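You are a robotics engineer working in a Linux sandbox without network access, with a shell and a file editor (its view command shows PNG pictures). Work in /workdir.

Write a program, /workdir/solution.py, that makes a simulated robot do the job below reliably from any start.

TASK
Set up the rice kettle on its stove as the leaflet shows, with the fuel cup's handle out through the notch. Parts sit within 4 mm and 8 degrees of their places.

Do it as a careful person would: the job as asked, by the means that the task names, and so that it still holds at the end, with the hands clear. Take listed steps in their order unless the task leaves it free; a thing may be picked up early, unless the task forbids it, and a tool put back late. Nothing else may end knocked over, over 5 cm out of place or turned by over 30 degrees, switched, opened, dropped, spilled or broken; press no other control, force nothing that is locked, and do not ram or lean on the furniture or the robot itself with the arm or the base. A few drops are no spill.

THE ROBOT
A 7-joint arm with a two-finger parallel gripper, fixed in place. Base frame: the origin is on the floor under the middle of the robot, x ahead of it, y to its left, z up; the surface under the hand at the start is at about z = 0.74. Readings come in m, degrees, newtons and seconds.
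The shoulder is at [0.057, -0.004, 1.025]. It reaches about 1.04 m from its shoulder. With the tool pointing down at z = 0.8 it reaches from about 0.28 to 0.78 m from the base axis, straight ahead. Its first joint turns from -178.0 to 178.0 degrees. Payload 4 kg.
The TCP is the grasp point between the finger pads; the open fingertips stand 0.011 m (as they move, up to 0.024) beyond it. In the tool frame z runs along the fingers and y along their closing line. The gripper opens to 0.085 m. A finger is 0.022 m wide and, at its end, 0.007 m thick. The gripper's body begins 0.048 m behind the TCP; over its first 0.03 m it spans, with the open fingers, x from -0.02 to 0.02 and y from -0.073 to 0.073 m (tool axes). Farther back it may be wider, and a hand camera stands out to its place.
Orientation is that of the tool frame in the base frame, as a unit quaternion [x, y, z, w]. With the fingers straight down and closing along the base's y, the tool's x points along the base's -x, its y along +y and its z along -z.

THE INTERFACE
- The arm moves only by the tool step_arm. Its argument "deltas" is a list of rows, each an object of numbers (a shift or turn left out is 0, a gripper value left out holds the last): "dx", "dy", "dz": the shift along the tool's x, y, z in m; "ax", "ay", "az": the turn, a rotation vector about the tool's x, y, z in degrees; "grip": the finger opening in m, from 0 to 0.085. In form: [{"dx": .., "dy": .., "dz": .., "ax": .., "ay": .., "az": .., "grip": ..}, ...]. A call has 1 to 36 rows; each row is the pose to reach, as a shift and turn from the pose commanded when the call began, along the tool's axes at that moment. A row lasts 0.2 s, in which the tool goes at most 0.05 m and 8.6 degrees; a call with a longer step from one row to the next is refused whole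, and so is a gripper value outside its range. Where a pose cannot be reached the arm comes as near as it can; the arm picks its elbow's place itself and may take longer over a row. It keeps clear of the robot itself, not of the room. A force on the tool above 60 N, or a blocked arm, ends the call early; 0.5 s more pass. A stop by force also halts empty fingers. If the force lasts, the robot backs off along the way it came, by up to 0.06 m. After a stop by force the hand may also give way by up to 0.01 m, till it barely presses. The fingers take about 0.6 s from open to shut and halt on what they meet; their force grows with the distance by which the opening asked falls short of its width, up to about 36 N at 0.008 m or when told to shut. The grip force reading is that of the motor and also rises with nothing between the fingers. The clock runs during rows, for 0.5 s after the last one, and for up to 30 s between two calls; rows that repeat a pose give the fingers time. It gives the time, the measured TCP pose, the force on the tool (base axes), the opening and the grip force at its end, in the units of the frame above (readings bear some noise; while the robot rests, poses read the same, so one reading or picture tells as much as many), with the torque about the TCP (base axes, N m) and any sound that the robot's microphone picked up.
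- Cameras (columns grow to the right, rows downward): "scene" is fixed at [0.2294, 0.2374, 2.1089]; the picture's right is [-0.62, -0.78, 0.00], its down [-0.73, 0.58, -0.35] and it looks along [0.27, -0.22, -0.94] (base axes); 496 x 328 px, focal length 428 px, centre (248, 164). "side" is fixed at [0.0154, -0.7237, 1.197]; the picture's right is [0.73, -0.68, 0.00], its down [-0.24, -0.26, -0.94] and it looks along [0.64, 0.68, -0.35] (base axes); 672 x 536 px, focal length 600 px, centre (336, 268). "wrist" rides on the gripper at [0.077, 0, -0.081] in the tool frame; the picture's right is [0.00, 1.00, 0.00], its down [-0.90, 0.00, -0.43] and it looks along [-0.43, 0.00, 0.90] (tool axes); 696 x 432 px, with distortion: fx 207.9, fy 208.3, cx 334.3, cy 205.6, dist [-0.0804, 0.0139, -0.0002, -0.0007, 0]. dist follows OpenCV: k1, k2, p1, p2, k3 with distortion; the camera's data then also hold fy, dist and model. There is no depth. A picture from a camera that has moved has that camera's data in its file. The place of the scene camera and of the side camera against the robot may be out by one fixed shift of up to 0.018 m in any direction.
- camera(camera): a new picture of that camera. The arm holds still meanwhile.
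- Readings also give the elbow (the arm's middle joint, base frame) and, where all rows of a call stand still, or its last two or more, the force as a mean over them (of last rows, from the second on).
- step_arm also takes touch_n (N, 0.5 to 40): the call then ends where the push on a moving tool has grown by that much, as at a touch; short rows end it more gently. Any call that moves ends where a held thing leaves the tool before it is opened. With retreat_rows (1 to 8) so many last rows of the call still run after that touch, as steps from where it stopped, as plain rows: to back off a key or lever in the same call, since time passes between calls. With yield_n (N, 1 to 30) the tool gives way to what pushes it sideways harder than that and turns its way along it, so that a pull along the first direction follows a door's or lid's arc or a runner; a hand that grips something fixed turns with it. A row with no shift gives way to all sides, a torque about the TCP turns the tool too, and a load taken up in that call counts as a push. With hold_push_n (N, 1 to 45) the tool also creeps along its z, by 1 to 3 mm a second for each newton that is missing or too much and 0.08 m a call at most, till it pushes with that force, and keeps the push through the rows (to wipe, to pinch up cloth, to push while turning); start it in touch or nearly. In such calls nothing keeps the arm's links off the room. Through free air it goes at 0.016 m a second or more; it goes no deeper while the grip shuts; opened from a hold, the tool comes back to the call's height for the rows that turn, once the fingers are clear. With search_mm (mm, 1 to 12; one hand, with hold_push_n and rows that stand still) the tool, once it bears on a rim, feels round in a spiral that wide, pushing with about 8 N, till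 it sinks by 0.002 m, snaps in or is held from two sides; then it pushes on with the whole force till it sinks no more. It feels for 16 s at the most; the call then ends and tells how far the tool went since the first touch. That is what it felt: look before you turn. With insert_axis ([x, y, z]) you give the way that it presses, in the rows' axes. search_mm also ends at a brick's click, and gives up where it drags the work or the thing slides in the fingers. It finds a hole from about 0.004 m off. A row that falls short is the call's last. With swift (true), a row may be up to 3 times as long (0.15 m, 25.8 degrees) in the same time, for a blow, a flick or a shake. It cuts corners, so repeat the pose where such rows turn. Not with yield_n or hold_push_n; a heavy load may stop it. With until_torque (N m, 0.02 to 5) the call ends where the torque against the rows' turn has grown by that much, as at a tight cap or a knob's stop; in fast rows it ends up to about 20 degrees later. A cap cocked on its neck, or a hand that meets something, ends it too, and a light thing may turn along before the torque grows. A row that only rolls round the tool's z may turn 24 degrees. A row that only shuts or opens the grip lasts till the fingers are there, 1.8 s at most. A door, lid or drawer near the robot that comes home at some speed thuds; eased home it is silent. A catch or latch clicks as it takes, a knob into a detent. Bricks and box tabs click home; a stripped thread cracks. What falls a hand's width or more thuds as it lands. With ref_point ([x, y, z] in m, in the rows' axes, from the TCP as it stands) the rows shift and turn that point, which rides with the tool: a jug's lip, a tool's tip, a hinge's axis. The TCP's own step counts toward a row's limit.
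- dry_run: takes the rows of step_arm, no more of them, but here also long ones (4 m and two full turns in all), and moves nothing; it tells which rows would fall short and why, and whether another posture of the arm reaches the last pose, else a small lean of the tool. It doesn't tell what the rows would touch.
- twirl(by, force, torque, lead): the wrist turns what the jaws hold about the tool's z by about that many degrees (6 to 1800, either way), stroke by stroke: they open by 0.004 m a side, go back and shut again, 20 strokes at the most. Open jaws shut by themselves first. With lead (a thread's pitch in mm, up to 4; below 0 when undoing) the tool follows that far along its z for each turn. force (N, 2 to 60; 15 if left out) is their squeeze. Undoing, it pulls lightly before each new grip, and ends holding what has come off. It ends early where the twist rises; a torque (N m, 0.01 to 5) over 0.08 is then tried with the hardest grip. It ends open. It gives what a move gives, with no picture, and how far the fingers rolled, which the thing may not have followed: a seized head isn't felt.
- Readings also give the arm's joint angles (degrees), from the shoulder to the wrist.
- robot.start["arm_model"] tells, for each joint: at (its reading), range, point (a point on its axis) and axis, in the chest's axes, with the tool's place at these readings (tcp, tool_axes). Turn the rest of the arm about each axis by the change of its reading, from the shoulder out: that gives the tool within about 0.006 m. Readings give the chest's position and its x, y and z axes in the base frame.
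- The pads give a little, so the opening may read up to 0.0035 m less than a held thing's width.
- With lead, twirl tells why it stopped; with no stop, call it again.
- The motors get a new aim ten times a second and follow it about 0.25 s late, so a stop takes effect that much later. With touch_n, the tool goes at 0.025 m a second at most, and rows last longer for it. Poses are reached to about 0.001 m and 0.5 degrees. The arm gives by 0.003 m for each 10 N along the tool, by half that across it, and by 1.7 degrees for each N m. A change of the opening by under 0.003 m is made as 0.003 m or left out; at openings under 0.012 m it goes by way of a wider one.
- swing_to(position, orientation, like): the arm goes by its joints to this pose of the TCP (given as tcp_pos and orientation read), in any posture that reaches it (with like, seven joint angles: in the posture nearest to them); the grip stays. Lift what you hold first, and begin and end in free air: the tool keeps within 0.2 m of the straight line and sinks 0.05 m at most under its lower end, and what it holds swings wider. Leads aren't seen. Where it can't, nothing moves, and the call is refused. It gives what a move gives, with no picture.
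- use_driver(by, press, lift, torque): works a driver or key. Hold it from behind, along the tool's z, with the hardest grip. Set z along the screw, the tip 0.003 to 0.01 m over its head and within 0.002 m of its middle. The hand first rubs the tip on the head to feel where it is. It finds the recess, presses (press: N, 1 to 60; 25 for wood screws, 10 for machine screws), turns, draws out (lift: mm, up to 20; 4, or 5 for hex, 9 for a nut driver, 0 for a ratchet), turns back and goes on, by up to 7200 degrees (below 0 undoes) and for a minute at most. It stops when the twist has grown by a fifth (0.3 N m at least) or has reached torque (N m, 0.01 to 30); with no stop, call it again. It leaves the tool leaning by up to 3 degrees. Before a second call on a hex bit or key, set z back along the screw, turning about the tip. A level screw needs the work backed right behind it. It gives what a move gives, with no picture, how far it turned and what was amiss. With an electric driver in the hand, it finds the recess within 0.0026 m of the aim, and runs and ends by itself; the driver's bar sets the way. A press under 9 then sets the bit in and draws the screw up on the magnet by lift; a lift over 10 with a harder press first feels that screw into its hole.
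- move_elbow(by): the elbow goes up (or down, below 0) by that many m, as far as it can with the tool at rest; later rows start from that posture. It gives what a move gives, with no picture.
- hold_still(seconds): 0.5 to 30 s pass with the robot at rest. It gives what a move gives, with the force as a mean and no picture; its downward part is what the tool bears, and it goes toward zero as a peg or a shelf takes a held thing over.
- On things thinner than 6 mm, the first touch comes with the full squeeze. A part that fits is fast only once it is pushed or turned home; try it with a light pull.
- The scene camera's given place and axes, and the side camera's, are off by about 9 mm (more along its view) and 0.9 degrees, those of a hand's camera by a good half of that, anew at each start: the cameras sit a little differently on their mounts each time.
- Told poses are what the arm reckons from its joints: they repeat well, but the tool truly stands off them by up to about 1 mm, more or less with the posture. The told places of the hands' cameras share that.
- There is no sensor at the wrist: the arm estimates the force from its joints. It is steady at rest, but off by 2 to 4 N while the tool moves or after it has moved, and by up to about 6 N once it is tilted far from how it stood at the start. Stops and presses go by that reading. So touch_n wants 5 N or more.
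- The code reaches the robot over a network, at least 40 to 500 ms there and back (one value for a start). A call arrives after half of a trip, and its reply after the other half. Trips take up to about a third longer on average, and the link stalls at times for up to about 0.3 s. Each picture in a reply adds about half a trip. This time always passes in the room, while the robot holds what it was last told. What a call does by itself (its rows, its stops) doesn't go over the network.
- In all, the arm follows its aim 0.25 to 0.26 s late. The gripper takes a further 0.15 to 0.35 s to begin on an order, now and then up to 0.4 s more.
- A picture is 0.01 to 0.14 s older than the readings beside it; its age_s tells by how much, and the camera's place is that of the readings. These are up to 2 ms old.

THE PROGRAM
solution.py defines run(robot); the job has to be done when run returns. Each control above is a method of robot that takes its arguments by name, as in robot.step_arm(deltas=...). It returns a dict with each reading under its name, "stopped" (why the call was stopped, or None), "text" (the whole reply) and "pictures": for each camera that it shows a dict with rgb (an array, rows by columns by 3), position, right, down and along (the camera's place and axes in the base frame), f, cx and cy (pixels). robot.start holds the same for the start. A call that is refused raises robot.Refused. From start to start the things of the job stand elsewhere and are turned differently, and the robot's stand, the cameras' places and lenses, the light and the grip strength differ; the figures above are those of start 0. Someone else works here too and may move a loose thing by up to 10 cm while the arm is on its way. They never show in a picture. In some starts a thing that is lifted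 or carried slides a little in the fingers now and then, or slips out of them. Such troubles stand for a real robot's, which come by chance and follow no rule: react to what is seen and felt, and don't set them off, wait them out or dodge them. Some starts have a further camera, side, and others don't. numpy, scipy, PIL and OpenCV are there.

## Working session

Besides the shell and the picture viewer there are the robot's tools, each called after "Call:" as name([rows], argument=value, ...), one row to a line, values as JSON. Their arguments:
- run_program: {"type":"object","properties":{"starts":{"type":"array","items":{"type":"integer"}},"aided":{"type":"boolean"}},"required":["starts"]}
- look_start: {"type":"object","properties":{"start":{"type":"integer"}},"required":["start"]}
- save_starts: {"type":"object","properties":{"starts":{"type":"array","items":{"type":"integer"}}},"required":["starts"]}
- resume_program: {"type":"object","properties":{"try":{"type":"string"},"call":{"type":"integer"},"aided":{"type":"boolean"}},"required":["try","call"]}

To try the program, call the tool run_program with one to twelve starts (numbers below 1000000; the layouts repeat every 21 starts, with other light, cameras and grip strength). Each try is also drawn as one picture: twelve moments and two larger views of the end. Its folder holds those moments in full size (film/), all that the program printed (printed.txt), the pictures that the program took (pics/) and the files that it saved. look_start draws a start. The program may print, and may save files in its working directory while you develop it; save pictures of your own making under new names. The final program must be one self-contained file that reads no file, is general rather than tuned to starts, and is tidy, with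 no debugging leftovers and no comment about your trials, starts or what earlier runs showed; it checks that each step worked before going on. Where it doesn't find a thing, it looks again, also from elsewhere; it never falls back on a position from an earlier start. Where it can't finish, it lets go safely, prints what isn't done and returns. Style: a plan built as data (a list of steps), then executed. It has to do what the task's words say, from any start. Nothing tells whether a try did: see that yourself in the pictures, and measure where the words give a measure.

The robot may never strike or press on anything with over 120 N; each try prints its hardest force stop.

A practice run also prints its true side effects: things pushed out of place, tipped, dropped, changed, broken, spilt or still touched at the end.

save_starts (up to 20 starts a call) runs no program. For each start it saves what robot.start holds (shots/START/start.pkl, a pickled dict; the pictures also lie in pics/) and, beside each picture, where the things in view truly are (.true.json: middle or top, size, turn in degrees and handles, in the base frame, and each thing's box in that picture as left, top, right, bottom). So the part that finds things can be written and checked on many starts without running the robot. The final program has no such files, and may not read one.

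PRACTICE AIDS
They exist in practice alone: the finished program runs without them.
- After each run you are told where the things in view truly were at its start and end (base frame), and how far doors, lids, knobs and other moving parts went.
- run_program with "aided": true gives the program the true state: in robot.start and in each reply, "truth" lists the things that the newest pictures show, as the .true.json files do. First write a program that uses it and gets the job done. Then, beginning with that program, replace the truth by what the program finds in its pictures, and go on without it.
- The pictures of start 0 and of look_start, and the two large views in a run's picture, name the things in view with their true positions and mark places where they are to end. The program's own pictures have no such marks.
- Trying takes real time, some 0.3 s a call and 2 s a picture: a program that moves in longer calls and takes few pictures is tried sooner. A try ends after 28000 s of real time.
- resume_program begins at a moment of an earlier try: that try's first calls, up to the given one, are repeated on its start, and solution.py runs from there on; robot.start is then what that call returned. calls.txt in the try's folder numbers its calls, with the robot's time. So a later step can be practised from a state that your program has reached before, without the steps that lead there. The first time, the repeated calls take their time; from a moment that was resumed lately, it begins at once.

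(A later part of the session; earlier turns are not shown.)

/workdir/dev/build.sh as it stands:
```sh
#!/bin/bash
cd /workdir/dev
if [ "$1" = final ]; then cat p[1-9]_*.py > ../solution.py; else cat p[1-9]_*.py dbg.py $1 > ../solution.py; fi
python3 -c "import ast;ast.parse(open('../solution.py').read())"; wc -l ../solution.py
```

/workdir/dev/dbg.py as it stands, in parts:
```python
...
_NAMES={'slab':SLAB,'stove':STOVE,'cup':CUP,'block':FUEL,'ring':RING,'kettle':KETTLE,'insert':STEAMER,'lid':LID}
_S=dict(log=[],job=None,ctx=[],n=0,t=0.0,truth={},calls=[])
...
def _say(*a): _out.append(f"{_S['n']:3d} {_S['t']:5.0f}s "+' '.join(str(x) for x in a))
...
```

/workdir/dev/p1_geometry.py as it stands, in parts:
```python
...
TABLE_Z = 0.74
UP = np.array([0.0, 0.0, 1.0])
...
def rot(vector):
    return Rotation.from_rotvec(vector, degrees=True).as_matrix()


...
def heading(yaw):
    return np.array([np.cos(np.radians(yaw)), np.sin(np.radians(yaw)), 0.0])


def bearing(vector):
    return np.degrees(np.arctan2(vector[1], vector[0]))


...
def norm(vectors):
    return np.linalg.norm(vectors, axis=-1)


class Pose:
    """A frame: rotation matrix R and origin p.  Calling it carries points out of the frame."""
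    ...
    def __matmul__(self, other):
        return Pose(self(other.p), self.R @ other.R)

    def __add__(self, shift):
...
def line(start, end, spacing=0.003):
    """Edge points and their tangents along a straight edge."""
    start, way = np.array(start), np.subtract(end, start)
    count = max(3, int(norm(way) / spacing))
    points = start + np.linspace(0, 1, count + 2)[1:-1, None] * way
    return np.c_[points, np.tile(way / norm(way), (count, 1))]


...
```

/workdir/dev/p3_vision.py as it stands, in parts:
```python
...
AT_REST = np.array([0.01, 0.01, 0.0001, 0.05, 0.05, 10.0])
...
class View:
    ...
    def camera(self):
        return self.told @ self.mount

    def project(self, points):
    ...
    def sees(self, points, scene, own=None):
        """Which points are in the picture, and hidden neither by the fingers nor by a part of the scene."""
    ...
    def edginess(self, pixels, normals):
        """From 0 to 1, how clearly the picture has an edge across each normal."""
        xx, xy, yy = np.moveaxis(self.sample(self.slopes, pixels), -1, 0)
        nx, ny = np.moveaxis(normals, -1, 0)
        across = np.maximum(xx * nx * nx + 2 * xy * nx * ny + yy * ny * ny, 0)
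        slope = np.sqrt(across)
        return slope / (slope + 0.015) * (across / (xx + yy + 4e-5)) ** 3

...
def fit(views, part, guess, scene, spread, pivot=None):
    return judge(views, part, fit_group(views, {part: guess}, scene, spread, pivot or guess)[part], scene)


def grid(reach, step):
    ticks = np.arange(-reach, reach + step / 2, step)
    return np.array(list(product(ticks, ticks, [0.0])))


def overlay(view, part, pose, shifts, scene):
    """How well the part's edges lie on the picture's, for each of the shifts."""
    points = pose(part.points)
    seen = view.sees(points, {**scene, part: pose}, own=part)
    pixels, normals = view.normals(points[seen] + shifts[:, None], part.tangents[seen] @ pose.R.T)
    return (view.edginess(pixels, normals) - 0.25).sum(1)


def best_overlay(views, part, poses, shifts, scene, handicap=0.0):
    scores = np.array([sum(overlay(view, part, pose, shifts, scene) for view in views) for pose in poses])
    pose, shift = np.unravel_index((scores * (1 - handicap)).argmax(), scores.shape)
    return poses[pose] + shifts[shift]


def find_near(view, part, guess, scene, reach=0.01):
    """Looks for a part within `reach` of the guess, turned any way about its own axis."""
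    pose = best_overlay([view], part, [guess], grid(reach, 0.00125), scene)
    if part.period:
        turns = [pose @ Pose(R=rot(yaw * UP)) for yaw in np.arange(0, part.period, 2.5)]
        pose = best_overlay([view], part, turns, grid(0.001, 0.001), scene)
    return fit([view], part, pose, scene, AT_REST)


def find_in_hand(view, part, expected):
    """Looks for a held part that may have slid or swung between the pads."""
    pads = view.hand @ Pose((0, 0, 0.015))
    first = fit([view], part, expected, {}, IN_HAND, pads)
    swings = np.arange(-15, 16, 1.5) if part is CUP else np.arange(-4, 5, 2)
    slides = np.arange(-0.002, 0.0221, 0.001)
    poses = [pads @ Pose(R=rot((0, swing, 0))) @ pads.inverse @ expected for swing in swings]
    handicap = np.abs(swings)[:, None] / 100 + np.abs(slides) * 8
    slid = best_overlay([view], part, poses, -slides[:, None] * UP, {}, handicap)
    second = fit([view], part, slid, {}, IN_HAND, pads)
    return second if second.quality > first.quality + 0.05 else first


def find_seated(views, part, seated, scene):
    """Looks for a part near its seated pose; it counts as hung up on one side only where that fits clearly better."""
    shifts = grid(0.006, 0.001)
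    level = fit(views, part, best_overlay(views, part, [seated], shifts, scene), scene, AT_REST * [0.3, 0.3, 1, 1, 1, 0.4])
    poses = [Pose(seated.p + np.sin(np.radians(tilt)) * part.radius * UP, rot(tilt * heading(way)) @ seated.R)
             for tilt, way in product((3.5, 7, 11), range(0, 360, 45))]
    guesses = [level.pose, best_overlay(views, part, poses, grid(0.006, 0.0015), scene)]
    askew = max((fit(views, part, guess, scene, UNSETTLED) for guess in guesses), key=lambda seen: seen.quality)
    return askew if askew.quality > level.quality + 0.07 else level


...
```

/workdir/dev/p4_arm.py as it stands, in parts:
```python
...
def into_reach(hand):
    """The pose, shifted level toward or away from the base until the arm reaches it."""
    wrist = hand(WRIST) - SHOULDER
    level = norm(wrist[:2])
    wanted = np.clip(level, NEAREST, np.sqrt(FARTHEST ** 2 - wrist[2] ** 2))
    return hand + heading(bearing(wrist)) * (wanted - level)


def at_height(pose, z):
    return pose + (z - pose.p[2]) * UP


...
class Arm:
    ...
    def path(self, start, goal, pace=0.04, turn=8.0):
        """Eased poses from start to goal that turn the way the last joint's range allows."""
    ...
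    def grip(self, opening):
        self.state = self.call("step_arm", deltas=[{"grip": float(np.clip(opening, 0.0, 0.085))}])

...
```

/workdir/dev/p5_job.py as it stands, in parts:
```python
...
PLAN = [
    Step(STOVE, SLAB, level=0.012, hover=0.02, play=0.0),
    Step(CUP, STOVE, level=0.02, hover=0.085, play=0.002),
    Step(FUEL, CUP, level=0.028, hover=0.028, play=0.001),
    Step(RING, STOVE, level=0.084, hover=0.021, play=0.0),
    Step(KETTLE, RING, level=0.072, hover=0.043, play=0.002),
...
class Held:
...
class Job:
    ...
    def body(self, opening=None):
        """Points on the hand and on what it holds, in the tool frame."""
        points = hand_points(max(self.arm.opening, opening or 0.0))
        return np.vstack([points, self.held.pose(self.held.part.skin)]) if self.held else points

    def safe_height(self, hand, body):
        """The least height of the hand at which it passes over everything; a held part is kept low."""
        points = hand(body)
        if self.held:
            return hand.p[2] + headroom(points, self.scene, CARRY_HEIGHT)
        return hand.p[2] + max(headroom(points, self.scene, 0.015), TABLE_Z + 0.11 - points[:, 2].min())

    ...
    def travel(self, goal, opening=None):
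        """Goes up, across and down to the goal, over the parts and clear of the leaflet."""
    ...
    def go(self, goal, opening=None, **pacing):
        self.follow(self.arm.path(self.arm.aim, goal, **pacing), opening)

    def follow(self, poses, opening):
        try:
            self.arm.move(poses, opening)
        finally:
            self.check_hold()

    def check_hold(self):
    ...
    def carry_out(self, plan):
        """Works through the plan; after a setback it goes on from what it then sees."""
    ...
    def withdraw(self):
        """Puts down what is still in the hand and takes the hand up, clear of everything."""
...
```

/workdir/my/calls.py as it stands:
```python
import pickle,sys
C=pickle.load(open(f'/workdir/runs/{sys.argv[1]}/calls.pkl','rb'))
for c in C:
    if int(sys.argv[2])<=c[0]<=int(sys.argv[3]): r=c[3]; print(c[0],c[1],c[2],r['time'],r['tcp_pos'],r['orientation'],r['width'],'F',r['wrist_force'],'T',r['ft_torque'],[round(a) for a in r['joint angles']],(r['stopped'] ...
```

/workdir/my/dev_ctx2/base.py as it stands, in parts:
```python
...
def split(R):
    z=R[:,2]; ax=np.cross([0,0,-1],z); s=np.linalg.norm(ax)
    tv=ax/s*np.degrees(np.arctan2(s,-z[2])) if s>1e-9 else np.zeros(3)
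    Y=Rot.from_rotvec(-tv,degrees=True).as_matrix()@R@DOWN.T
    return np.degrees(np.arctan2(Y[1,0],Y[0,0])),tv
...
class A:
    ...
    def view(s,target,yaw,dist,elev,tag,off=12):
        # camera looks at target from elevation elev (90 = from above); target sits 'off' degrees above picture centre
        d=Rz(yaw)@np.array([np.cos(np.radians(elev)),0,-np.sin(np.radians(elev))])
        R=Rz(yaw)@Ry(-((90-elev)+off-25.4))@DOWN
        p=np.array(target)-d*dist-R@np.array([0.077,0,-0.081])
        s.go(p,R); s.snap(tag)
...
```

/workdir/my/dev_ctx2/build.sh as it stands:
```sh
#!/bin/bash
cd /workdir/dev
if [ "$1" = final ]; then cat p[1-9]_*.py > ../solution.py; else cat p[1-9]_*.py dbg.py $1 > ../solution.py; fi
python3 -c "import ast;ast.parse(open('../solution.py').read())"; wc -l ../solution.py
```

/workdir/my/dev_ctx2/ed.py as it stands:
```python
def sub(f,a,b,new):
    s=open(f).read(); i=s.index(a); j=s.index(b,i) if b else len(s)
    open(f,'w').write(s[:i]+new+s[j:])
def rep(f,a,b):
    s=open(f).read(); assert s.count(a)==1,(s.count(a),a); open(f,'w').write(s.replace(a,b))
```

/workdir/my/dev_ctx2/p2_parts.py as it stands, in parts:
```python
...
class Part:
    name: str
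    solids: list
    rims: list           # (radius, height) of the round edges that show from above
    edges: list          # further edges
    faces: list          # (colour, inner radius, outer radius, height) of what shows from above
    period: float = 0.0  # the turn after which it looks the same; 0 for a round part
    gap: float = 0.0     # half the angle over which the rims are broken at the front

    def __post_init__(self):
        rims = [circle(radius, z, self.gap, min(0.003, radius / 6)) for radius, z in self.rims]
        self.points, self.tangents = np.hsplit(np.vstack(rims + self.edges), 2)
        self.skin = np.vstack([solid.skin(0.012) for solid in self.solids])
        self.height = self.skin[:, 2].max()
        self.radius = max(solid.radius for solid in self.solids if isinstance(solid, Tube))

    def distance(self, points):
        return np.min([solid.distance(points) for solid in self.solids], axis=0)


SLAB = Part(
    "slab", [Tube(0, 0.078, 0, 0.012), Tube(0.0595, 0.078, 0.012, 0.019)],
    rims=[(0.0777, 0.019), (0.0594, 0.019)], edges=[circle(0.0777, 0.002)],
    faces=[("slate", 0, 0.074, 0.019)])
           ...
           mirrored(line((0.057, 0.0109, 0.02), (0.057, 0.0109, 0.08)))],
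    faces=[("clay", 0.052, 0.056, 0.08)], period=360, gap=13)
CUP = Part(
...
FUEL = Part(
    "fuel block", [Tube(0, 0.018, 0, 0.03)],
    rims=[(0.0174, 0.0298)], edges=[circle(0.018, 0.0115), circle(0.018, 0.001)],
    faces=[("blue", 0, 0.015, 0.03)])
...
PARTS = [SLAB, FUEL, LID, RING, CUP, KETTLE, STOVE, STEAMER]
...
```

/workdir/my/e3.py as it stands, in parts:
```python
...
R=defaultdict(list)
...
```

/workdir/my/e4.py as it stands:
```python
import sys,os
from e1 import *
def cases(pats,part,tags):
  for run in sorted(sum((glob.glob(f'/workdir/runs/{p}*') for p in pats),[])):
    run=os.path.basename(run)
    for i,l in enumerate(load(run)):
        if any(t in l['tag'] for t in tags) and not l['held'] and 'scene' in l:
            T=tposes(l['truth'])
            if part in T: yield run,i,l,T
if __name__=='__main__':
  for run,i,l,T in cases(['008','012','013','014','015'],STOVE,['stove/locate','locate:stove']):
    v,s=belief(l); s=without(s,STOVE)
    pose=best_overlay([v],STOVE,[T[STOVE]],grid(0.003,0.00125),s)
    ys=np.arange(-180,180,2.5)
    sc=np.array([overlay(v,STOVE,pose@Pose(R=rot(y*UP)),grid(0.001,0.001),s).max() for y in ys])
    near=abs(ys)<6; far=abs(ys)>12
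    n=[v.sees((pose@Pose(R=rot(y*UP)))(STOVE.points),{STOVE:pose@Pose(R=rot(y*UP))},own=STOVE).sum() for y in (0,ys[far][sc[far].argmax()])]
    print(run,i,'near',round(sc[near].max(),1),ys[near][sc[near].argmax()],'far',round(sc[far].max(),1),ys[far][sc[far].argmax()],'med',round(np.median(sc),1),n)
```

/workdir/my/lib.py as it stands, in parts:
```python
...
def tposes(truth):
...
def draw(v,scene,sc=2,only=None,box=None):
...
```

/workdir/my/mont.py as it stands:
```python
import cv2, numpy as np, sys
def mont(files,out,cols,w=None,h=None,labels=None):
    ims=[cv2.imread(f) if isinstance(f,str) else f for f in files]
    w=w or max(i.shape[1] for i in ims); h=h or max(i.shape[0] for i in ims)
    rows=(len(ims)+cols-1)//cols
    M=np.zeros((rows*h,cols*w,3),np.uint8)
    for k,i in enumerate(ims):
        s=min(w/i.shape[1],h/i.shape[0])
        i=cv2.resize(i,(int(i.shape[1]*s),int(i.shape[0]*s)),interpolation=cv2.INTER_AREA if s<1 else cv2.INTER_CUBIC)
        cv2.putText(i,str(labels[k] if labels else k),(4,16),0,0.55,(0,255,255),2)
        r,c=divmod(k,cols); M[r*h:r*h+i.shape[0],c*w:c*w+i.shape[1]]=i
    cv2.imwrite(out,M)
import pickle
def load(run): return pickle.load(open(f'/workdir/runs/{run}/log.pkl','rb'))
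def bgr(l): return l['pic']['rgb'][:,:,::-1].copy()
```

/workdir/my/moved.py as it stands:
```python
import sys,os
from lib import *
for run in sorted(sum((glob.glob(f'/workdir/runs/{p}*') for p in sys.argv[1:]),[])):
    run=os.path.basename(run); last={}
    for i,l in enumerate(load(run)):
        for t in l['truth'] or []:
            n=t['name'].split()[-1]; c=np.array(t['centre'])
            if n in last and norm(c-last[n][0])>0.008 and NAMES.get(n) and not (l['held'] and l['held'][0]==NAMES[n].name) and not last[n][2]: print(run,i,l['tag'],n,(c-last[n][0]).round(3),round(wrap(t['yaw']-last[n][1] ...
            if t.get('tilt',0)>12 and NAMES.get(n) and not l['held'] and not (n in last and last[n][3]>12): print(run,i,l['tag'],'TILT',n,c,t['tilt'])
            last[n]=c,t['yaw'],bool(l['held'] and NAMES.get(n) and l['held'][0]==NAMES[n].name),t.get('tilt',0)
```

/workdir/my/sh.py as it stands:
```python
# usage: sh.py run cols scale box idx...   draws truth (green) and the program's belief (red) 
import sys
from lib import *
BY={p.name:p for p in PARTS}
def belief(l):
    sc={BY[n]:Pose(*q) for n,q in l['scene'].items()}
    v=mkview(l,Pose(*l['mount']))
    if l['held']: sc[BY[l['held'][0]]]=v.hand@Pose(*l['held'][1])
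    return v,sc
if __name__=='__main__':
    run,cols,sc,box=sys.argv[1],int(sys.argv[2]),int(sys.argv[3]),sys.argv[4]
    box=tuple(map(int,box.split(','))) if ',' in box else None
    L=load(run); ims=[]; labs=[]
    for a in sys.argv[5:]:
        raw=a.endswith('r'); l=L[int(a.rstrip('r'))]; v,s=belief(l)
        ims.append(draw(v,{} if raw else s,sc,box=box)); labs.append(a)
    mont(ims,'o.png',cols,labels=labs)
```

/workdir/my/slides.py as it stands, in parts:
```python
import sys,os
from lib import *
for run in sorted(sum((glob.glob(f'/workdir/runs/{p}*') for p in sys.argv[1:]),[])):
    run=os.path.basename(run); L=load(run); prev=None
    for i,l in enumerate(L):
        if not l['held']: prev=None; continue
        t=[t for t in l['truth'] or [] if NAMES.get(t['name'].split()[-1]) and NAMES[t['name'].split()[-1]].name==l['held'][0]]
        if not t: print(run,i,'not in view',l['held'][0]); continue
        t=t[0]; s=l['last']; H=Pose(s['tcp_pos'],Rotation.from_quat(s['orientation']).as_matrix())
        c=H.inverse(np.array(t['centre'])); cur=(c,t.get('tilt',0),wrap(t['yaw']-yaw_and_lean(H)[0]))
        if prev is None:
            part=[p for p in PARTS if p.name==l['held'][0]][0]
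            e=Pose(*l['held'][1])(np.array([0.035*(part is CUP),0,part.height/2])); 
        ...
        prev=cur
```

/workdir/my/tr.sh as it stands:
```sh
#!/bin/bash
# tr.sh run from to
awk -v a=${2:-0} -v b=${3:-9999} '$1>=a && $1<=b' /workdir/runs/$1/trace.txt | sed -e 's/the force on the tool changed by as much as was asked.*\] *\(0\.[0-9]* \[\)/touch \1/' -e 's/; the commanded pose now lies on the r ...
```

```bash
cd /workdir/my; python3 - <<'E'
from lib import *
L=load('015_start32')
print([f"{np.abs(l['scene']['slab'][1]@l['scene']['slab'][1].T-np.eye(3)).max():.0e}" for l in L[8:75:6]])
E
cd /workdir/dev; python3 - <<'E'
from ed import *
f='p1_geometry.py'
rep(f,'''        return Pose(self(other.p), self.R @ other.R)
''','''        R = self.R @ other.R
        return Pose(self(other.p), 1.5 * R - 0.5 * R @ R.T @ R)  # keeps R orthonormal over long chains
''')
f='p2_parts.py'
rep(f,'''    gap: float = 0.0     # half the angle over which the rims are broken at the front
''','''    gap: float = 0.0     # half the angle over which the rims are broken at the front
    blanks: tuple = ()   # lines along which no edge shows
''')
rep(f,'''        self.skin =''','''        self.traces = np.vstack(rims + self.edges + list(self.blanks))
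        self.skin =''')
rep(f,'''period=360, gap=13)''','''period=360, gap=13,
    blanks=[line((x, -0.007, 0.08), (x, 0.007, 0.08), spacing=0.0007) for x in (0.05, 0.0576)])''')
f='p3_vision.py'
sub(f,'def overlay','def best_overlay','''def overlay(view, part, pose, shifts, scene):
    """How well the part's edges lie on the picture's and its blanks do not, for each of the shifts."""
    points, tangents = pose(part.traces[:, :3]), part.traces[:, 3:] @ pose.R.T
    seen = view.sees(points, {**scene, part: pose}, own=part)
    pixels, normals = view.normals(points[seen] + shifts[:, None], tangents[seen])
    return (view.edginess(pixels, normals) - 0.25) @ np.where(np.flatnonzero(seen) < len(part.points), 1.0, -1.0)


''')
sub(f,'def find_near','def find_in_hand','''def best_upright(views, part, guess, scene, reach):
    """The best overlay within `reach` of the guess, turned any way about the part's own axis."""
    pose = best_overlay(views, part, [guess], grid(reach, 0.00125), scene)
    if not part.period:
        return pose
    turns = [pose @ Pose(R=rot(yaw * UP)) for yaw in np.arange(0, part.period, 2.5)]
    return best_overlay(views, part, turns, grid(0.001, 0.001), scene)


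def find_near(view, part, guess, scene, reach=0.01):
    return fit([view], part, best_upright([view], part, guess, scene, reach), scene, AT_REST)


''')
rep(f,'''    shifts = grid(0.006, 0.001)
    level = fit(views, part, best_overlay(views, part, [seated], shifts, scene), scene, AT_REST * [0.3, 0.3, 1, 1, 1, 0.4])
''','''    level = fit(views, part, best_upright(views, part, seated, scene, 0.00625), scene, AT_REST / 3)
''')
rep('p5_job.py','hover=0.085, play=0.002','hover=0.085, play=0.0005')
E
cd ../my; python3 e4.py | awk '{print $1,$2,$4-$7,$5,$8}' | sort -k3 -n | head -8; python3 e3.py 013 014 015_start2 015_start30 015_start31 015_start33
```

```text
['2e-16', '1e-15', '5e-15', '1e-13', '2e-11', '4e-10', '5e-08', '2e-07', '3e-05', '8e-04', '9e-02', '8e-02']
013_start18 8 14.2 2.5 -22.5
013_start19 8 20.6 -2.5 -12.5
008_start10 8 24 0.0 -12.5
014_start11 9 25 0.0 90.0
015_start32 8 26.4 0.0 107.5
008_start9 8 26.5 0.0 22.5
014_start11 8 26.6 0.0 -12.5
012_start8 8 28.3 2.5 -20.0
stove 29 min [0.49 0.58] med [0.66 0.61 0.85 0.32 0.  ] max [1.86 0.49 0.  ]
fuel cup 28 min [0.5  0.48] med [0.64 0.56 0.62 0.19 0.  ] max [1.16 0.32 0.  ]
fuel block 18 min [0.76 0.49] med [0.82 0.54 0.88 0.3  0.  ] max [1.94 0.51 0.  ]
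ring 9 min [0.78 0.68] med [0.8  0.68 0.76 0.29 0.  ] max [1.54 0.51 0.  ]
kettle 18 min [0.63 0.82] med [0.77 0.86 0.56 0.31 0.  ] max [1.7  0.52 0.  ]
steamer 9 min [0.52 0.88] med [0.55 0.89 1.1  0.29 0.  ] max [1.73 0.5  0.  ]
lid 9 min [0.68 0.71] med [0.71 0.71 0.69 0.27 0.  ] max [1.19 0.48 0.  ]
```

```bash
cd /workdir/my; python3 slides.py 015 | cut -c1-130; python3 moved.py 015| cut -c1-130; cd ../runs; grep -H "SETBACK\|LOST\|sits.*False\|stack False\|out of reach\|blocked" 015*/trace.txt | grep -v start32 | cut -c1-150
```

```text
015_start21 22 advance:fuel cup/seat [-0.4  0.3  3.5] tilt 0 4 yaw 1 w 0.014
015_start28 11 advance:stove/seat [1.7 3.  0.3] tilt 0 1 yaw 0 w 0.0073
015_start28 12 advance:stove/seat [ 0.6 -0.2  5. ] tilt 1 1 yaw 0 w 0.0073
015_start28 20 advance:fuel cup/seat [-1.4  0.2  2.9] tilt 0 4 yaw -1 w 0.0141
015_start28 44 advance:kettle/pick first [ 0.6 -2.4 15.5] tilt 2 w 0.0048
015_start28 59 advance:lid/seat [-0.  -0.3  4. ] tilt 0 1 yaw 1 w 0.048
015_start29 60 advance:steamer/seat [-0.1 -0.3  5.3] tilt 0 1 yaw 4 w 0.0155
015_start33 11 advance:stove/seat [-0.7 -0.7  2.5] tilt 1 1 yaw -3 w 0.0084
015_start23 17 advance:fuel cup/locate cup [-0.008  0.081  0.001] 9 tilt 0
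015_start26 24 advance:fuel block/locate block [ 0.08  -0.012  0.   ] 4 tilt 0
015_start29 40 inspect TILT block [0.679 0.098 0.783] 180
015_start29 67 advance:lid/locate lid [ 0.037 -0.064  0.   ] -2 tilt 0
015_start30 55 advance:lid/locate lid [-0.077  0.036  0.   ] 2 tilt 0
015_start21/trace.txt:133   245s SETBACK seat the ring slipped out of the fingers
015_start21/trace.txt:195   343s SETBACK pick the steamer slipped out of the fingers
015_start23/trace.txt: 56   122s SETBACK pick the fingers did not close on the fuel cup
015_start23/trace.txt:153   303s sits ring False [ 2.3 -1.2  5. ] tilt 4.5 turn 0.0 q0.80 s0.73  err [0.3 0.2 6.7]
015_start26/trace.txt: 82   186s SETBACK pick the fingers did not close on the fuel block
015_start28/trace.txt:113   199s SETBACK set_down the ring slipped out of the fingers
015_start29/trace.txt:140   313s SETBACK seat the fuel block slipped out of the fingers
015_start29/trace.txt:239   512s SETBACK pick the fingers did not close on the lid
015_start33/trace.txt:191   404s SETBACK seat the steamer slipped out of the fingers
015_start33/trace.txt:228   477s SETBACK pick the lid slipped out of the fingers
```

```bash
cd /workdir/my; ./tr.sh 015_start29 110 168 | cut -c1-130; python3 - <<'E'
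from lib import *
L=load('015_start29')
for i,l in enumerate(L):
    if 110<=l['n']<=168: print(i,l['n'],l['tag'][-25:],l['last']['tcp_pos'],[(t['centre'],t['yaw'],t.get('tilt')) for t in l['truth'] if 'block' in t['name']])
E
```

```text
110 249s pic 32 inspect
110 249s stack True [ 0.23 -0.02 -0. ] err [ 0.3 -0.7 -0.3] 0.2
110 249s sits fuel cup True [-0.5 -0.3 0. ] tilt 0.0 turn 0.8 q0.60 s0.65 err [ 0.1 -0.3 -0.3] 0.1
113 255s pic 33 advance:fuel block/locate
113 255s locate fuel block [0.7368 -0.2164 0.7400 y0.4 t0.0] err [-0.2 -0.4 -0. ] q0.87 s0.33
116 260s pic 34 advance:fuel block/pick
116 260s refresh True fuel block [0.7367 -0.2164 0.7400 y0.4 t0.0] err [-0.3 -0.4 -0. ] q0.64 s0.65
121 270s pic 35 advance:fuel block/pick
121 270s held [0. 0. 0.1] [-0. 0.2 -0. ] q0.64 w 0.036 err [-0.3 0.4 -0.9]
121 270s pick fuel block J [-13, 61, 11, 53, -9, 57, -8] lean 10
128 286s pic 36 advance:fuel block/locate
128 286s locate fuel block [0.6473 -0.2471 0.7400 y0.3 t0.0] err [ 0.3 -0.1 0. ] q0.86 s0.33
132 295s pic 37 advance:fuel block/pick
132 295s refresh True fuel block [0.6469 -0.2472 0.7400 y0.3 t0.0] err [-0.1 -0.2 -0. ] q0.69 s0.69
137 304s pic 38 advance:fuel block/pick
137 304s held [ 0.8 -0.6 -0.4] [ 0.2 2.3 -0. ] q0.60 w 0.0356 err [-1.4 -1.4 0.9]
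137 304s pick fuel block J [-20, 57, 8, 59, -8, 65, -107] lean 0
139 309s pic 39 advance:fuel block/seat
139 309s held [-0.4 0.1 0.2] [-0. -0.5 0. ] q0.61 w 0.0356 err [-0.8 -0.4 1. ]
140 313s # stopped in row 12: the held thing left the tool; the commanded pose is now the measured one [0.6776, 0.0983, 0.9013] 0.
140 313s SETBACK seat the fuel block slipped out of the fingers
143 320s pic 40 inspect
145 322s pic 41 inspect
145 322s stack True [-0.05 0.16 -0.02] err [-0.9 -0.4 -0.3] -2.3
145 322s sits fuel block True [ 1.4 -1. 0. ] tilt 0.0 turn -0.0 q0.77 s0.50 err [-0. -0.2 -0.3]
148 328s pic 42 advance:ring/locate
148 328s locate ring [0.6774 0.2895 0.7400 y4.0 t0.0] err [ 0.4 -0.5 -0. ] q0.74 s0.71
152 338s pic 43 advance:ring/pick
152 338s refresh True ring [0.6773 0.2900 0.7400 y4.0 t0.0] err [ 0.3 -0. 0. ] q0.71 s0.63
157 347s pic 44 advance:ring/pick
157 347s held [-0.1 -0.4 -0.5] [ 0.2 -0.2 0. ] q0.79 w 0.0176 err [-0.3 0.2 1.7]
157 347s pick ring J [17, 59, -16, 59, 15, 64, 107] lean 0
159 351s pic 45 advance:ring/seat
159 351s held [-0.4 0.1 0.2] [0.1 0.1 0.2] q0.79 w 0.0176 err [-0.1 0.2 1.5]
162 356s pic 46 advance:ring/seat
162 356s stack True [-0.02 -0. -0. ] err [-0. -0.2 -0.3]
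165 362s seated ring [-0. 0.4 0.8] [-1.2, -0.7, 3.9]
32 110 inspect [0.618, 0.0884, 0.9217] [([0.737, -0.216, 0.755], 62.0, 0)]
33 113 advance:fuel block/locate [0.6797, -0.1982, 0.8612] [([0.737, -0.216, 0.755], 62.0, 0)]
34 116 advance:fuel block/pick [0.7339, -0.2149, 0.8398] [([0.737, -0.216, 0.755], 62.0, 0)]
35 121 advance:fuel block/pick [0.7341, -0.2153, 0.7954] [([0.737, -0.217, 0.781], 62.0, 0)]
36 128 advance:fuel block/locate [0.591, -0.223, 0.8609] [([0.647, -0.247, 0.755], 62.0, 0)]
37 132 advance:fuel block/pick [0.6473, -0.2469, 0.8555] [([0.647, -0.247, 0.755], 62.0, 0)]
38 137 advance:fuel block/pick [0.6474, -0.2474, 0.8103] [([0.648, -0.247, 0.779], 62.0, 0)]
39 139 advance:fuel block/seat [0.6664, -0.0312, 0.8515] [([0.667, -0.03, 0.821], 92.0, 2)]
40 143 inspect [0.6305, 0.0175, 0.9753] [([0.679, 0.098, 0.783], 69.0, 180)]
41 145 inspect [0.6174, 0.0895, 0.977] [([0.679, 0.098, 0.783], 69.0, 180)]
42 148 advance:ring/locate [0.6232, 0.2634, 0.847] [([0.679, 0.098, 0.783], 69.0, 180)]
43 152 advance:ring/pick [0.6423, 0.2498, 0.8389] [([0.679, 0.098, 0.783], 69.0, 180)]
44 157 advance:ring/pick [0.6419, 0.2502, 0.7944] [([0.679, 0.098, 0.783], 69.0, 180)]
45 159 advance:ring/seat [0.6311, 0.2029, 0.8864] [([0.679, 0.098, 0.783], 69.0, 180)]
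46 162 advance:ring/seat [0.631, 0.0736, 0.8736] [([0.679, 0.098, 0.783], 69.0, 180)]
```

```bash
cd /workdir/my; python3 - <<'E'
from sh import *
ims=[]
for run,idx in (('015_start29',(36,37,40,41)),('015_start22',None)):
    L=load(run)
    if idx is None: idx=[i for i,l in enumerate(L) if l['tag']=='inspect'][4:6]
    for i in idx:
        v,s=belief(L[i]); T=tposes(L[i]['truth']); c=v.project(T[FUEL]((0,0,0.015))); x,y=int(max(c[0]-50,0)),int(max(c[1]-50,0))
        ims.append(draw(v,{},4,box=(x,y,x+100,y+100)))
mont(ims,'o.png',3)
E
python3 calls.py 015_start29 139 141 | cut -c1-200
```

```text
140 step_arm {} 312.6 [0.6776, 0.0983, 0.9013] [-0.611, 0.792, 0.012, 0.016] 0.0232 F [-0.2, 0.0, 1.3] T [-0.1, -0.02, -0.01] [9, 49, 2, 57, -4, 73, -111] stopped in row 12:
141 step_arm {} 317.9 [0.6306, 0.0184, 0.9766] [1.0, 0.014, 0.001, -0.001] 0.0853 F [-0.8, 0.4, 0.8] T [-0.24, -0.09, 0.01] [-9, 41, -23, 63, 15, 79, -10] 
```

View /workdir/my/o.png

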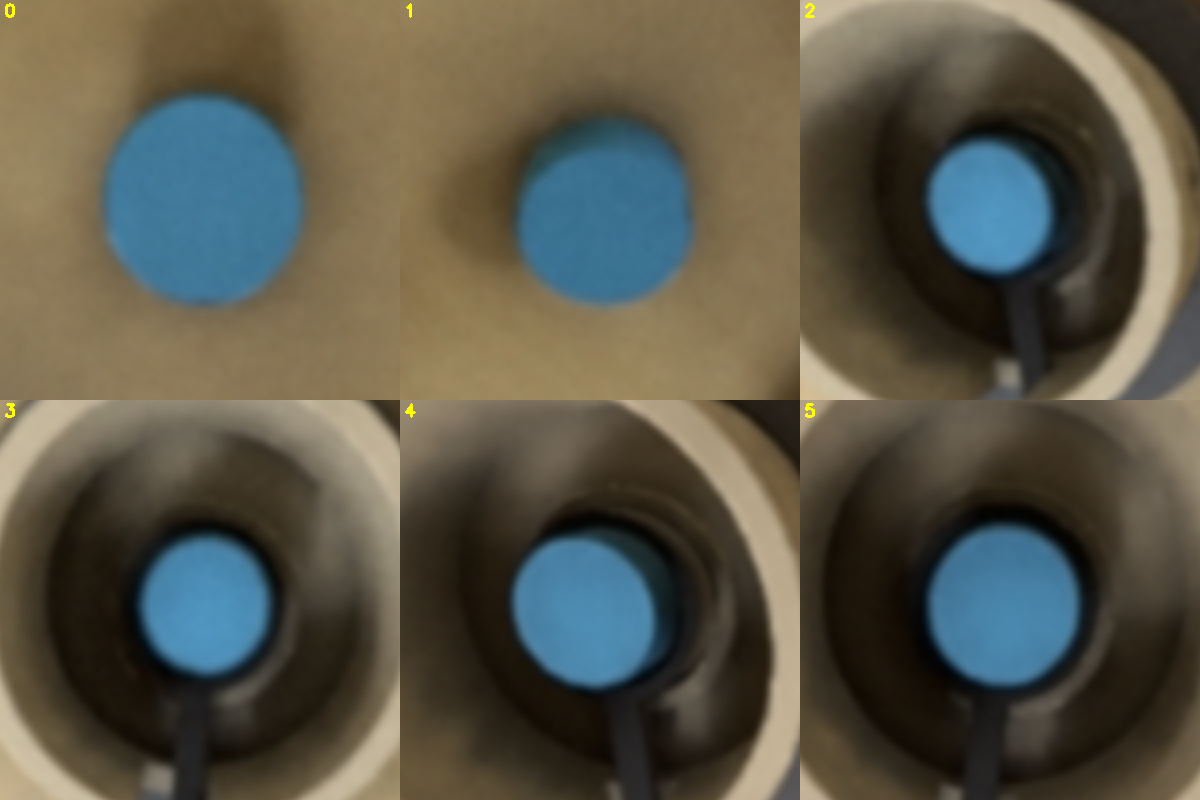

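```bash
cd /workdir/my; python3 - <<'E'
from sh import *
import os
ims=[];labs=[]
for run in sorted(glob.glob('/workdir/runs/01[345]*')):
    run=os.path.basename(run); L=load(run)
    for i,l in enumerate(L):
        if l['held'] and l['held'][0]=='fuel block':
            v,s=belief(l); c=v.project(s[FUEL]((0,0,0.015))); x,y=int(max(c[0]-60,0)),int(max(c[1]-50,0))
            ims.append(draw(v,{FUEL:s[FUEL]} if len(ims)%6==0 else {},2,box=(x,y,x+120,y+100))); labs.append(run[-2:]); break
mont(ims[:18],'o.png',6,labels=labs)
E
cd ../runs; grep -h "left the tool" 0*/trace.txt | cut -c1-12,90-170 | head -20
```

```text
162   291s  d pose is now the measured one [0.5496, -0.2901, 0.9352] 0.0 [-3.3, -1.2, 0.9]
119   209s  the measured one [0.6188, -0.3069, 0.8957] 0.0245 [-0.4, 0.7, 1.2]
194   364s  the measured one [0.7263, -0.2517, 0.8226] 0.0 [-0.8, 1.9, -0.1]
142   243s  the measured one [0.6304, 0.2713, 0.8484] 0.0 [1.0, 1.5, 1.1]
 52   107s  the measured one [0.5427, 0.2172, 0.7928] 0.0 [-1.4, 0.7, -1.4]
 53   112s  the measured one [0.4135, 0.2968, 0.7935] 0.0 [-0.6, 1.3, -0.5]
133   245s  the measured one [0.6307, 0.08, 0.8747] 0.0 [-1.8, -0.4, 0.5]
195   343s  the measured one [0.7469, -0.3912, 0.7993] 0.0 [-3.0, 0.7, -0.6]
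113   199s  the measured one [0.6062, 0.2581, 0.7926] 0.0 [-1.0, 0.0, -0.5]
140   313s   the measured one [0.6776, 0.0983, 0.9013] 0.0232 [-0.2, 0.0, 1.3]
191   404s  the measured one [0.643, -0.1305, 0.8073] 0.0 [1.8, -2.4, -1.2]
228   477s  the measured one [0.7583, -0.0426, 0.8088] 0.0323 [1.0, -3.5, 1.6]
```

View /workdir/my/o.png

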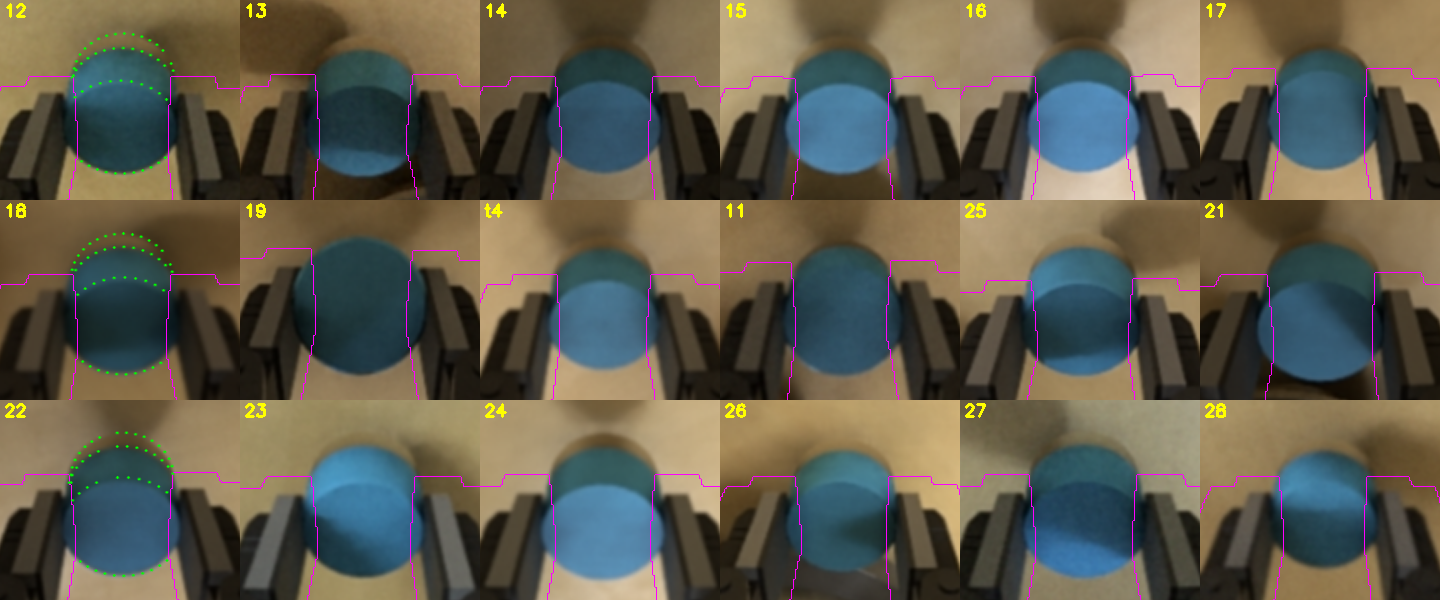

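```bash
cd /workdir/dev; cat > x1.py <<'E'

def run(robot):
    arm=Arm(robot)
    def show(tag):
        r=robot.camera(camera='scene')
        print(tag,arm.state['time'],arm.state['tcp_pos'],arm.opening,[(t['centre'],t['yaw'],t.get('tilt')) for t in r['truth'] if 'block' in t['name']])
    start=arm.pose
    for k in range(8):
        goal=start+((0,-0.14,0.05) if k%2==0 else (0,0,0))
        ok=arm.follow(arm.path(arm.aim,goal,pace=0.03))
        if not ok: print(arm.state['stopped']); break
    show('a'); robot.hold_still(seconds=3); show('b')
E
./build.sh x1.py
```

```text
1456 ../solution.py
```

Call:
resume_program(try="015_start29", call=139, aided=true)

```text
start 29: the program ran to its end; ended at 335 s after 11 calls; force stops 0; side effects: ks fuel is still touched; picture: runs/016_start29/film.png
truly, at the start (base frame, m): round stove slab middle [0.678, 0.099, 0.749], turned -171.0 degrees; clay stove middle [0.45, 0.315, 0.78], turned 85.0 degrees; iron fuel cup middle [0.671, 0.45, 0.753], turned 73.0 degrees; blue fuel block middle [0.737, -0.216, 0.755], turned 62.0 degrees; iron stove ring middle [0.677, 0.29, 0.749], turned -65.0 degrees; flanged rice kettle middle [0.486, -0.207, 0.776], turned -170.0 degrees; steamer insert middle [0.415, -0.023, 0.755], turned 70.0 degrees; wooden kettle lid middle [0.63, -0.117, 0.761], turned 96.0 degrees
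truly, at the end (base frame, m): round stove slab middle [0.678, 0.099, 0.749], turned -171.0 degrees; clay stove middle [0.677, 0.099, 0.792], turned -90.0 degrees; iron fuel cup middle [0.642, 0.098, 0.773], turned -89.0 degrees; blue fuel block middle [0.665, -0.032, 0.818], turned 88.0 degrees; iron stove ring middle [0.677, 0.29, 0.749], turned -65.0 degrees; flanged rice kettle middle [0.486, -0.207, 0.776], turned -170.0 degrees; steamer insert middle [0.415, -0.023, 0.755], turned 70.0 degrees; wooden kettle lid middle [0.63, -0.117, 0.761], turned 96.0 degrees; leaflet middle [0.946, 0.072, 0.873], turned -91.0 degrees
a 329.3 [0.6649, -0.0319, 0.8509] 0.0351 [([0.665, -0.032, 0.818], 88.0, 1)]
b 329.3 [0.6649, -0.0319, 0.8509] 0.0351 [([0.665, -0.032, 0.818], 88.0, 1)]
```

```bash
cd /workdir/dev; cat > x2.py <<'E'

import json, os
def _restore(robot,src):
    L=pickle.load(open(f'/workdir/runs/{src}/log.pkl','rb'))
    l=min(L,key=lambda l:abs(l['last']['time']-robot.start['time'])); BY={p.name:p for p in PARTS}
    job=Job(robot); _S['job']=job
    job.arm.mount=Pose(*l['mount']); job.leaflet=Pose(*l['leaflet']); job.stack=[BY[n] for n in l['stack']]
    job.scene={BY[n]:Pose(*q) for n,q in l['scene'].items()}
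    if l['held']: job.held=Held(BY[l['held'][0]],Pose(*l['held'][1]),job.arm.opening)
    return job
def _report(job,tag):
    r=job.arm.robot.camera(camera='scene'); r2=job.arm.robot.camera(camera='wrist'); s=job.scene[SLAB].p; out={}
    for t in r['truth']+r2['truth']:
        p=_NAMES.get(t['name'].split()[-1]); c=np.array(t['centre'])
        if p and (p is _S['part'] or (norm((c-s)[:2])<0.1 and t.get('tilt',0)>1)): out[p.name]=f"r{norm((c-s)[:2])*1e3:.0f} z{(c[2]-TABLE_Z)*1e3:.0f} t{t.get('tilt')}"
    print(tag,out); _say(tag,out)
def _run(robot):
    q=json.load(open('/workdir/dev/exp.json')); e=q.pop(0); json.dump(q,open('/workdir/dev/exp.json','w'))
    job=_restore(robot,e['src']); arm=job.arm; held=job.held; part=_S['part']=held.part
    step=[s for s in PLAN if s.part is part][0]; pose=arm.pose@held.pose; s=job.scene[SLAB].p
    way=heading(bearing(pose.p-s)+e.get('turn',0))
    over=arm.aim+(s-pose.p)*[1,1,0]; z=job.safe_height(over,job.body())
    job.travel(into_reach(at_height(over+way*e['d'],z)))
    job.doubt=True
    if e.get('lean'): job.go(Pose(arm.aim.p+0.015*UP,arm.aim.R@rot((0,e['lean'],0))))
    arm.grip(held.width+0.008); robot.hold_still(seconds=1); arm.grip(0)
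    try: job.check_hold()
    except Setback as x: print(x)
    _report(job,str(e))
    if e.get('go',1):
        globals()['MOST_SETBACKS']=e.get('tries',3)
        job.carry_out(PLAN[:PLAN.index(step)+1]); job.withdraw(); _report(job,'end')
E
./build.sh x2.py; grep "pic.*/seat" ../runs/015_start22/trace.txt | awk '{print $1,$5,$6}' | tr '\n' ';'
python3 - <<'E'
import json
json.dump([dict(src='015_start22',d=d,go=0) for d in (0.03,0.07,0.03,0.07,0.03,0.07)],open('exp.json','w'))
E
```

```text
1476 ../solution.py
33 advance:stove/seat ;36 advance:stove/seat ;60 advance:fuel cup/seat;63 advance:fuel cup/seat;87 advance:fuel block/seat;90 advance:fuel block/seat;113 advance:ring/seat ;116 advance:ring/seat ;137 advance:kettle/seat ;140 advance:kettle/seat ;177 advance:steamer/seat ;180 advance:steamer/seat ;202 advance:lid/seat ;205 advance:lid/seat ;
```

Call:
resume_program(try="015_start22", call=87, aided=true)

```text
start 22: the program ran to its end; ended at 198 s after 6 calls; force stops 0; side effects: none; picture: runs/017_start22/film.png
truly, at the start (base frame, m): round stove slab middle [0.577, 0.066, 0.749], turned 3.0 degrees; clay stove middle [0.491, 0.268, 0.78], turned -72.0 degrees; iron fuel cup middle [0.518, 0.436, 0.753], turned 39.0 degrees; blue fuel block middle [0.431, -0.203, 0.755], turned 128.0 degrees; iron stove ring middle [0.734, 0.243, 0.749], turned -96.0 degrees; flanged rice kettle middle [0.545, -0.128, 0.776], turned -17.0 degrees; steamer insert middle [0.714, -0.358, 0.755], turned 58.0 degrees; wooden kettle lid middle [0.749, -0.099, 0.761], turned 176.0 degrees
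truly, at the end (base frame, m): round stove slab middle [0.577, 0.066, 0.749], turned 3.0 degrees; clay stove middle [0.577, 0.066, 0.792], turned -91.0 degrees; iron fuel cup middle [0.542, 0.066, 0.773], turned -90.0 degrees; blue fuel block middle [0.563, 0.038, 0.796], turned 167.0 degrees; iron stove ring middle [0.734, 0.243, 0.749], turned -96.0 degrees; flanged rice kettle middle [0.545, -0.128, 0.776], turned -17.0 degrees; steamer insert middle [0.714, -0.358, 0.755], turned 58.0 degrees; wooden kettle lid middle [0.749, -0.099, 0.761], turned 176.0 degrees; leaflet middle [0.945, -0.038, 0.873], turned -93.0 degrees
the fuel block slipped out of the fingers
{'src': '015_start22', 'd': 0.03, 'go': 0} {'fuel block': 'r32 z56 t8'}
```

Call:
resume_program(try="015_start22", call=113, aided=true)

```text
start 22: the program ran to its end; ended at 246 s after 6 calls; force stops 0; side effects: none; picture: runs/018_start22/film.png
truly, at the start (base frame, m): round stove slab middle [0.577, 0.066, 0.749], turned 3.0 degrees; clay stove middle [0.491, 0.268, 0.78], turned -72.0 degrees; iron fuel cup middle [0.518, 0.436, 0.753], turned 39.0 degrees; blue fuel block middle [0.431, -0.203, 0.755], turned 128.0 degrees; iron stove ring middle [0.734, 0.243, 0.749], turned -96.0 degrees; flanged rice kettle middle [0.545, -0.128, 0.776], turned -17.0 degrees; steamer insert middle [0.714, -0.358, 0.755], turned 58.0 degrees; wooden kettle lid middle [0.749, -0.099, 0.761], turned 176.0 degrees
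truly, at the end (base frame, m): round stove slab middle [0.577, 0.066, 0.749], turned 3.0 degrees; clay stove middle [0.577, 0.066, 0.792], turned -91.0 degrees; iron fuel cup middle [0.542, 0.067, 0.773], turned -91.0 degrees; blue fuel block middle [0.579, 0.066, 0.783], turned 158.0 degrees; iron stove ring middle [0.621, 0.125, 0.798], turned -80.0 degrees; flanged rice kettle middle [0.545, -0.128, 0.776], turned -17.0 degrees; steamer insert middle [0.714, -0.358, 0.755], turned 58.0 degrees; wooden kettle lid middle [0.749, -0.099, 0.761], turned 176.0 degrees; leaflet middle [0.945, -0.038, 0.873], turned -93.0 degrees
the ring slipped out of the fingers
{'src': '015_start22', 'd': 0.07, 'go': 0} {'ring': 'r73 z58 t72'}
```

Call:
resume_program(try="015_start22", call=113, aided=true)

```text
start 22: the program ran to its end; ended at 246 s after 6 calls; force stops 0; side effects: none; picture: runs/019_start22/film.png
truly, at the start (base frame, m): round stove slab middle [0.577, 0.066, 0.749], turned 3.0 degrees; clay stove middle [0.491, 0.268, 0.78], turned -72.0 degrees; iron fuel cup middle [0.518, 0.436, 0.753], turned 39.0 degrees; blue fuel block middle [0.431, -0.203, 0.755], turned 128.0 degrees; iron stove ring middle [0.734, 0.243, 0.749], turned -96.0 degrees; flanged rice kettle middle [0.545, -0.128, 0.776], turned -17.0 degrees; steamer insert middle [0.714, -0.358, 0.755], turned 58.0 degrees; wooden kettle lid middle [0.749, -0.099, 0.761], turned 176.0 degrees
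truly, at the end (base frame, m): round stove slab middle [0.577, 0.066, 0.749], turned 3.0 degrees; clay stove middle [0.577, 0.066, 0.792], turned -91.0 degrees; iron fuel cup middle [0.542, 0.067, 0.773], turned -91.0 degrees; blue fuel block middle [0.579, 0.066, 0.783], turned 158.0 degrees; iron stove ring middle [0.596, 0.089, 0.841], turned -112.0 degrees; flanged rice kettle middle [0.545, -0.128, 0.776], turned -17.0 degrees; steamer insert middle [0.714, -0.358, 0.755], turned 58.0 degrees; wooden kettle lid middle [0.749, -0.099, 0.761], turned 176.0 degrees; leaflet middle [0.945, -0.038, 0.873], turned -93.0 degrees
the ring slipped out of the fingers
{'src': '015_start22', 'd': 0.03, 'go': 0} {'ring': 'r29 z101 t0'}
```

Call:
resume_program(try="015_start22", call=137, aided=true)

```text
start 22: the program ran to its end; ended at 292 s after 6 calls; force stops 0; side effects: none; picture: runs/020_start22/film.png
truly, at the start (base frame, m): round stove slab middle [0.577, 0.066, 0.749], turned 3.0 degrees; clay stove middle [0.491, 0.268, 0.78], turned -72.0 degrees; iron fuel cup middle [0.518, 0.436, 0.753], turned 39.0 degrees; blue fuel block middle [0.431, -0.203, 0.755], turned 128.0 degrees; iron stove ring middle [0.734, 0.243, 0.749], turned -96.0 degrees; flanged rice kettle middle [0.545, -0.128, 0.776], turned -17.0 degrees; steamer insert middle [0.714, -0.358, 0.755], turned 58.0 degrees; wooden kettle lid middle [0.749, -0.099, 0.761], turned 176.0 degrees
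truly, at the end (base frame, m): round stove slab middle [0.577, 0.066, 0.749], turned 3.0 degrees; clay stove middle [0.577, 0.066, 0.792], turned -91.0 degrees; iron fuel cup middle [0.543, 0.067, 0.773], turned -90.0 degrees; blue fuel block middle [0.579, 0.066, 0.783], turned 158.0 degrees; iron stove ring middle [0.577, 0.067, 0.833], turned -111.0 degrees; flanged rice kettle middle [0.613, -0.06, 0.776], turned 52.0 degrees; steamer insert middle [0.714, -0.358, 0.755], turned 58.0 degrees; wooden kettle lid middle [0.749, -0.099, 0.761], turned 176.0 degrees; leaflet middle [0.945, -0.038, 0.873], turned -93.0 degrees
the kettle slipped out of the fingers
{'src': '015_start22', 'd': 0.07, 'go': 0} {'kettle': 'r131 z36 t0'}
```

Call:
resume_program(try="015_start22", call=137, aided=true)

```text
start 22: the program ran to its end; ended at 293 s after 6 calls; force stops 0; side effects: ks kettle is still touched; picture: runs/021_start22/film.png
truly, at the start (base frame, m): round stove slab middle [0.577, 0.066, 0.749], turned 3.0 degrees; clay stove middle [0.491, 0.268, 0.78], turned -72.0 degrees; iron fuel cup middle [0.518, 0.436, 0.753], turned 39.0 degrees; blue fuel block middle [0.431, -0.203, 0.755], turned 128.0 degrees; iron stove ring middle [0.734, 0.243, 0.749], turned -96.0 degrees; flanged rice kettle middle [0.545, -0.128, 0.776], turned -17.0 degrees; steamer insert middle [0.714, -0.358, 0.755], turned 58.0 degrees; wooden kettle lid middle [0.749, -0.099, 0.761], turned 176.0 degrees
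truly, at the end (base frame, m): round stove slab middle [0.577, 0.066, 0.749], turned 3.0 degrees; clay stove middle [0.577, 0.066, 0.792], turned -91.0 degrees; iron fuel cup middle [0.542, 0.067, 0.773], turned -91.0 degrees; blue fuel block middle [0.579, 0.066, 0.783], turned 158.0 degrees; iron stove ring middle [0.578, 0.065, 0.833], turned -111.0 degrees; flanged rice kettle middle [0.574, 0.037, 0.878], turned 23.0 degrees; steamer insert middle [0.714, -0.358, 0.755], turned 58.0 degrees; wooden kettle lid middle [0.749, -0.099, 0.761], turned 176.0 degrees; leaflet middle [0.945, -0.038, 0.873], turned -93.0 degrees
{'src': '015_start22', 'd': 0.03, 'go': 0} {'kettle': 'r29 z138 t4'}
```

Call:
resume_program(try="015_start22", call=202, aided=true)

```text
start 22: the program ran to its end; ended at 423 s after 6 calls; force stops 0; side effects: none; picture: runs/022_start22/film.png
truly, at the start (base frame, m): round stove slab middle [0.577, 0.066, 0.749], turned 3.0 degrees; clay stove middle [0.491, 0.268, 0.78], turned -72.0 degrees; iron fuel cup middle [0.518, 0.436, 0.753], turned 39.0 degrees; blue fuel block middle [0.431, -0.203, 0.755], turned 128.0 degrees; iron stove ring middle [0.734, 0.243, 0.749], turned -96.0 degrees; flanged rice kettle middle [0.545, -0.128, 0.776], turned -17.0 degrees; steamer insert middle [0.714, -0.358, 0.755], turned 58.0 degrees; wooden kettle lid middle [0.749, -0.099, 0.761], turned 176.0 degrees
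truly, at the end (base frame, m): round stove slab middle [0.577, 0.066, 0.749], turned 3.0 degrees; clay stove middle [0.577, 0.066, 0.792], turned -91.0 degrees; iron fuel cup middle [0.542, 0.067, 0.773], turned -91.0 degrees; iron stove ring middle [0.577, 0.066, 0.833], turned -112.0 degrees; flanged rice kettle middle [0.579, 0.066, 0.848], turned 12.0 degrees; steamer insert middle [0.578, 0.066, 0.861], turned 89.0 degrees; wooden kettle lid middle [0.744, -0.079, 0.761], turned -172.0 degrees; leaflet middle [0.945, -0.038, 0.873], turned -93.0 degrees
the lid slipped out of the fingers
{'src': '015_start22', 'd': 0.07, 'go': 0} {'lid': 'r220 z21 t180'}
```

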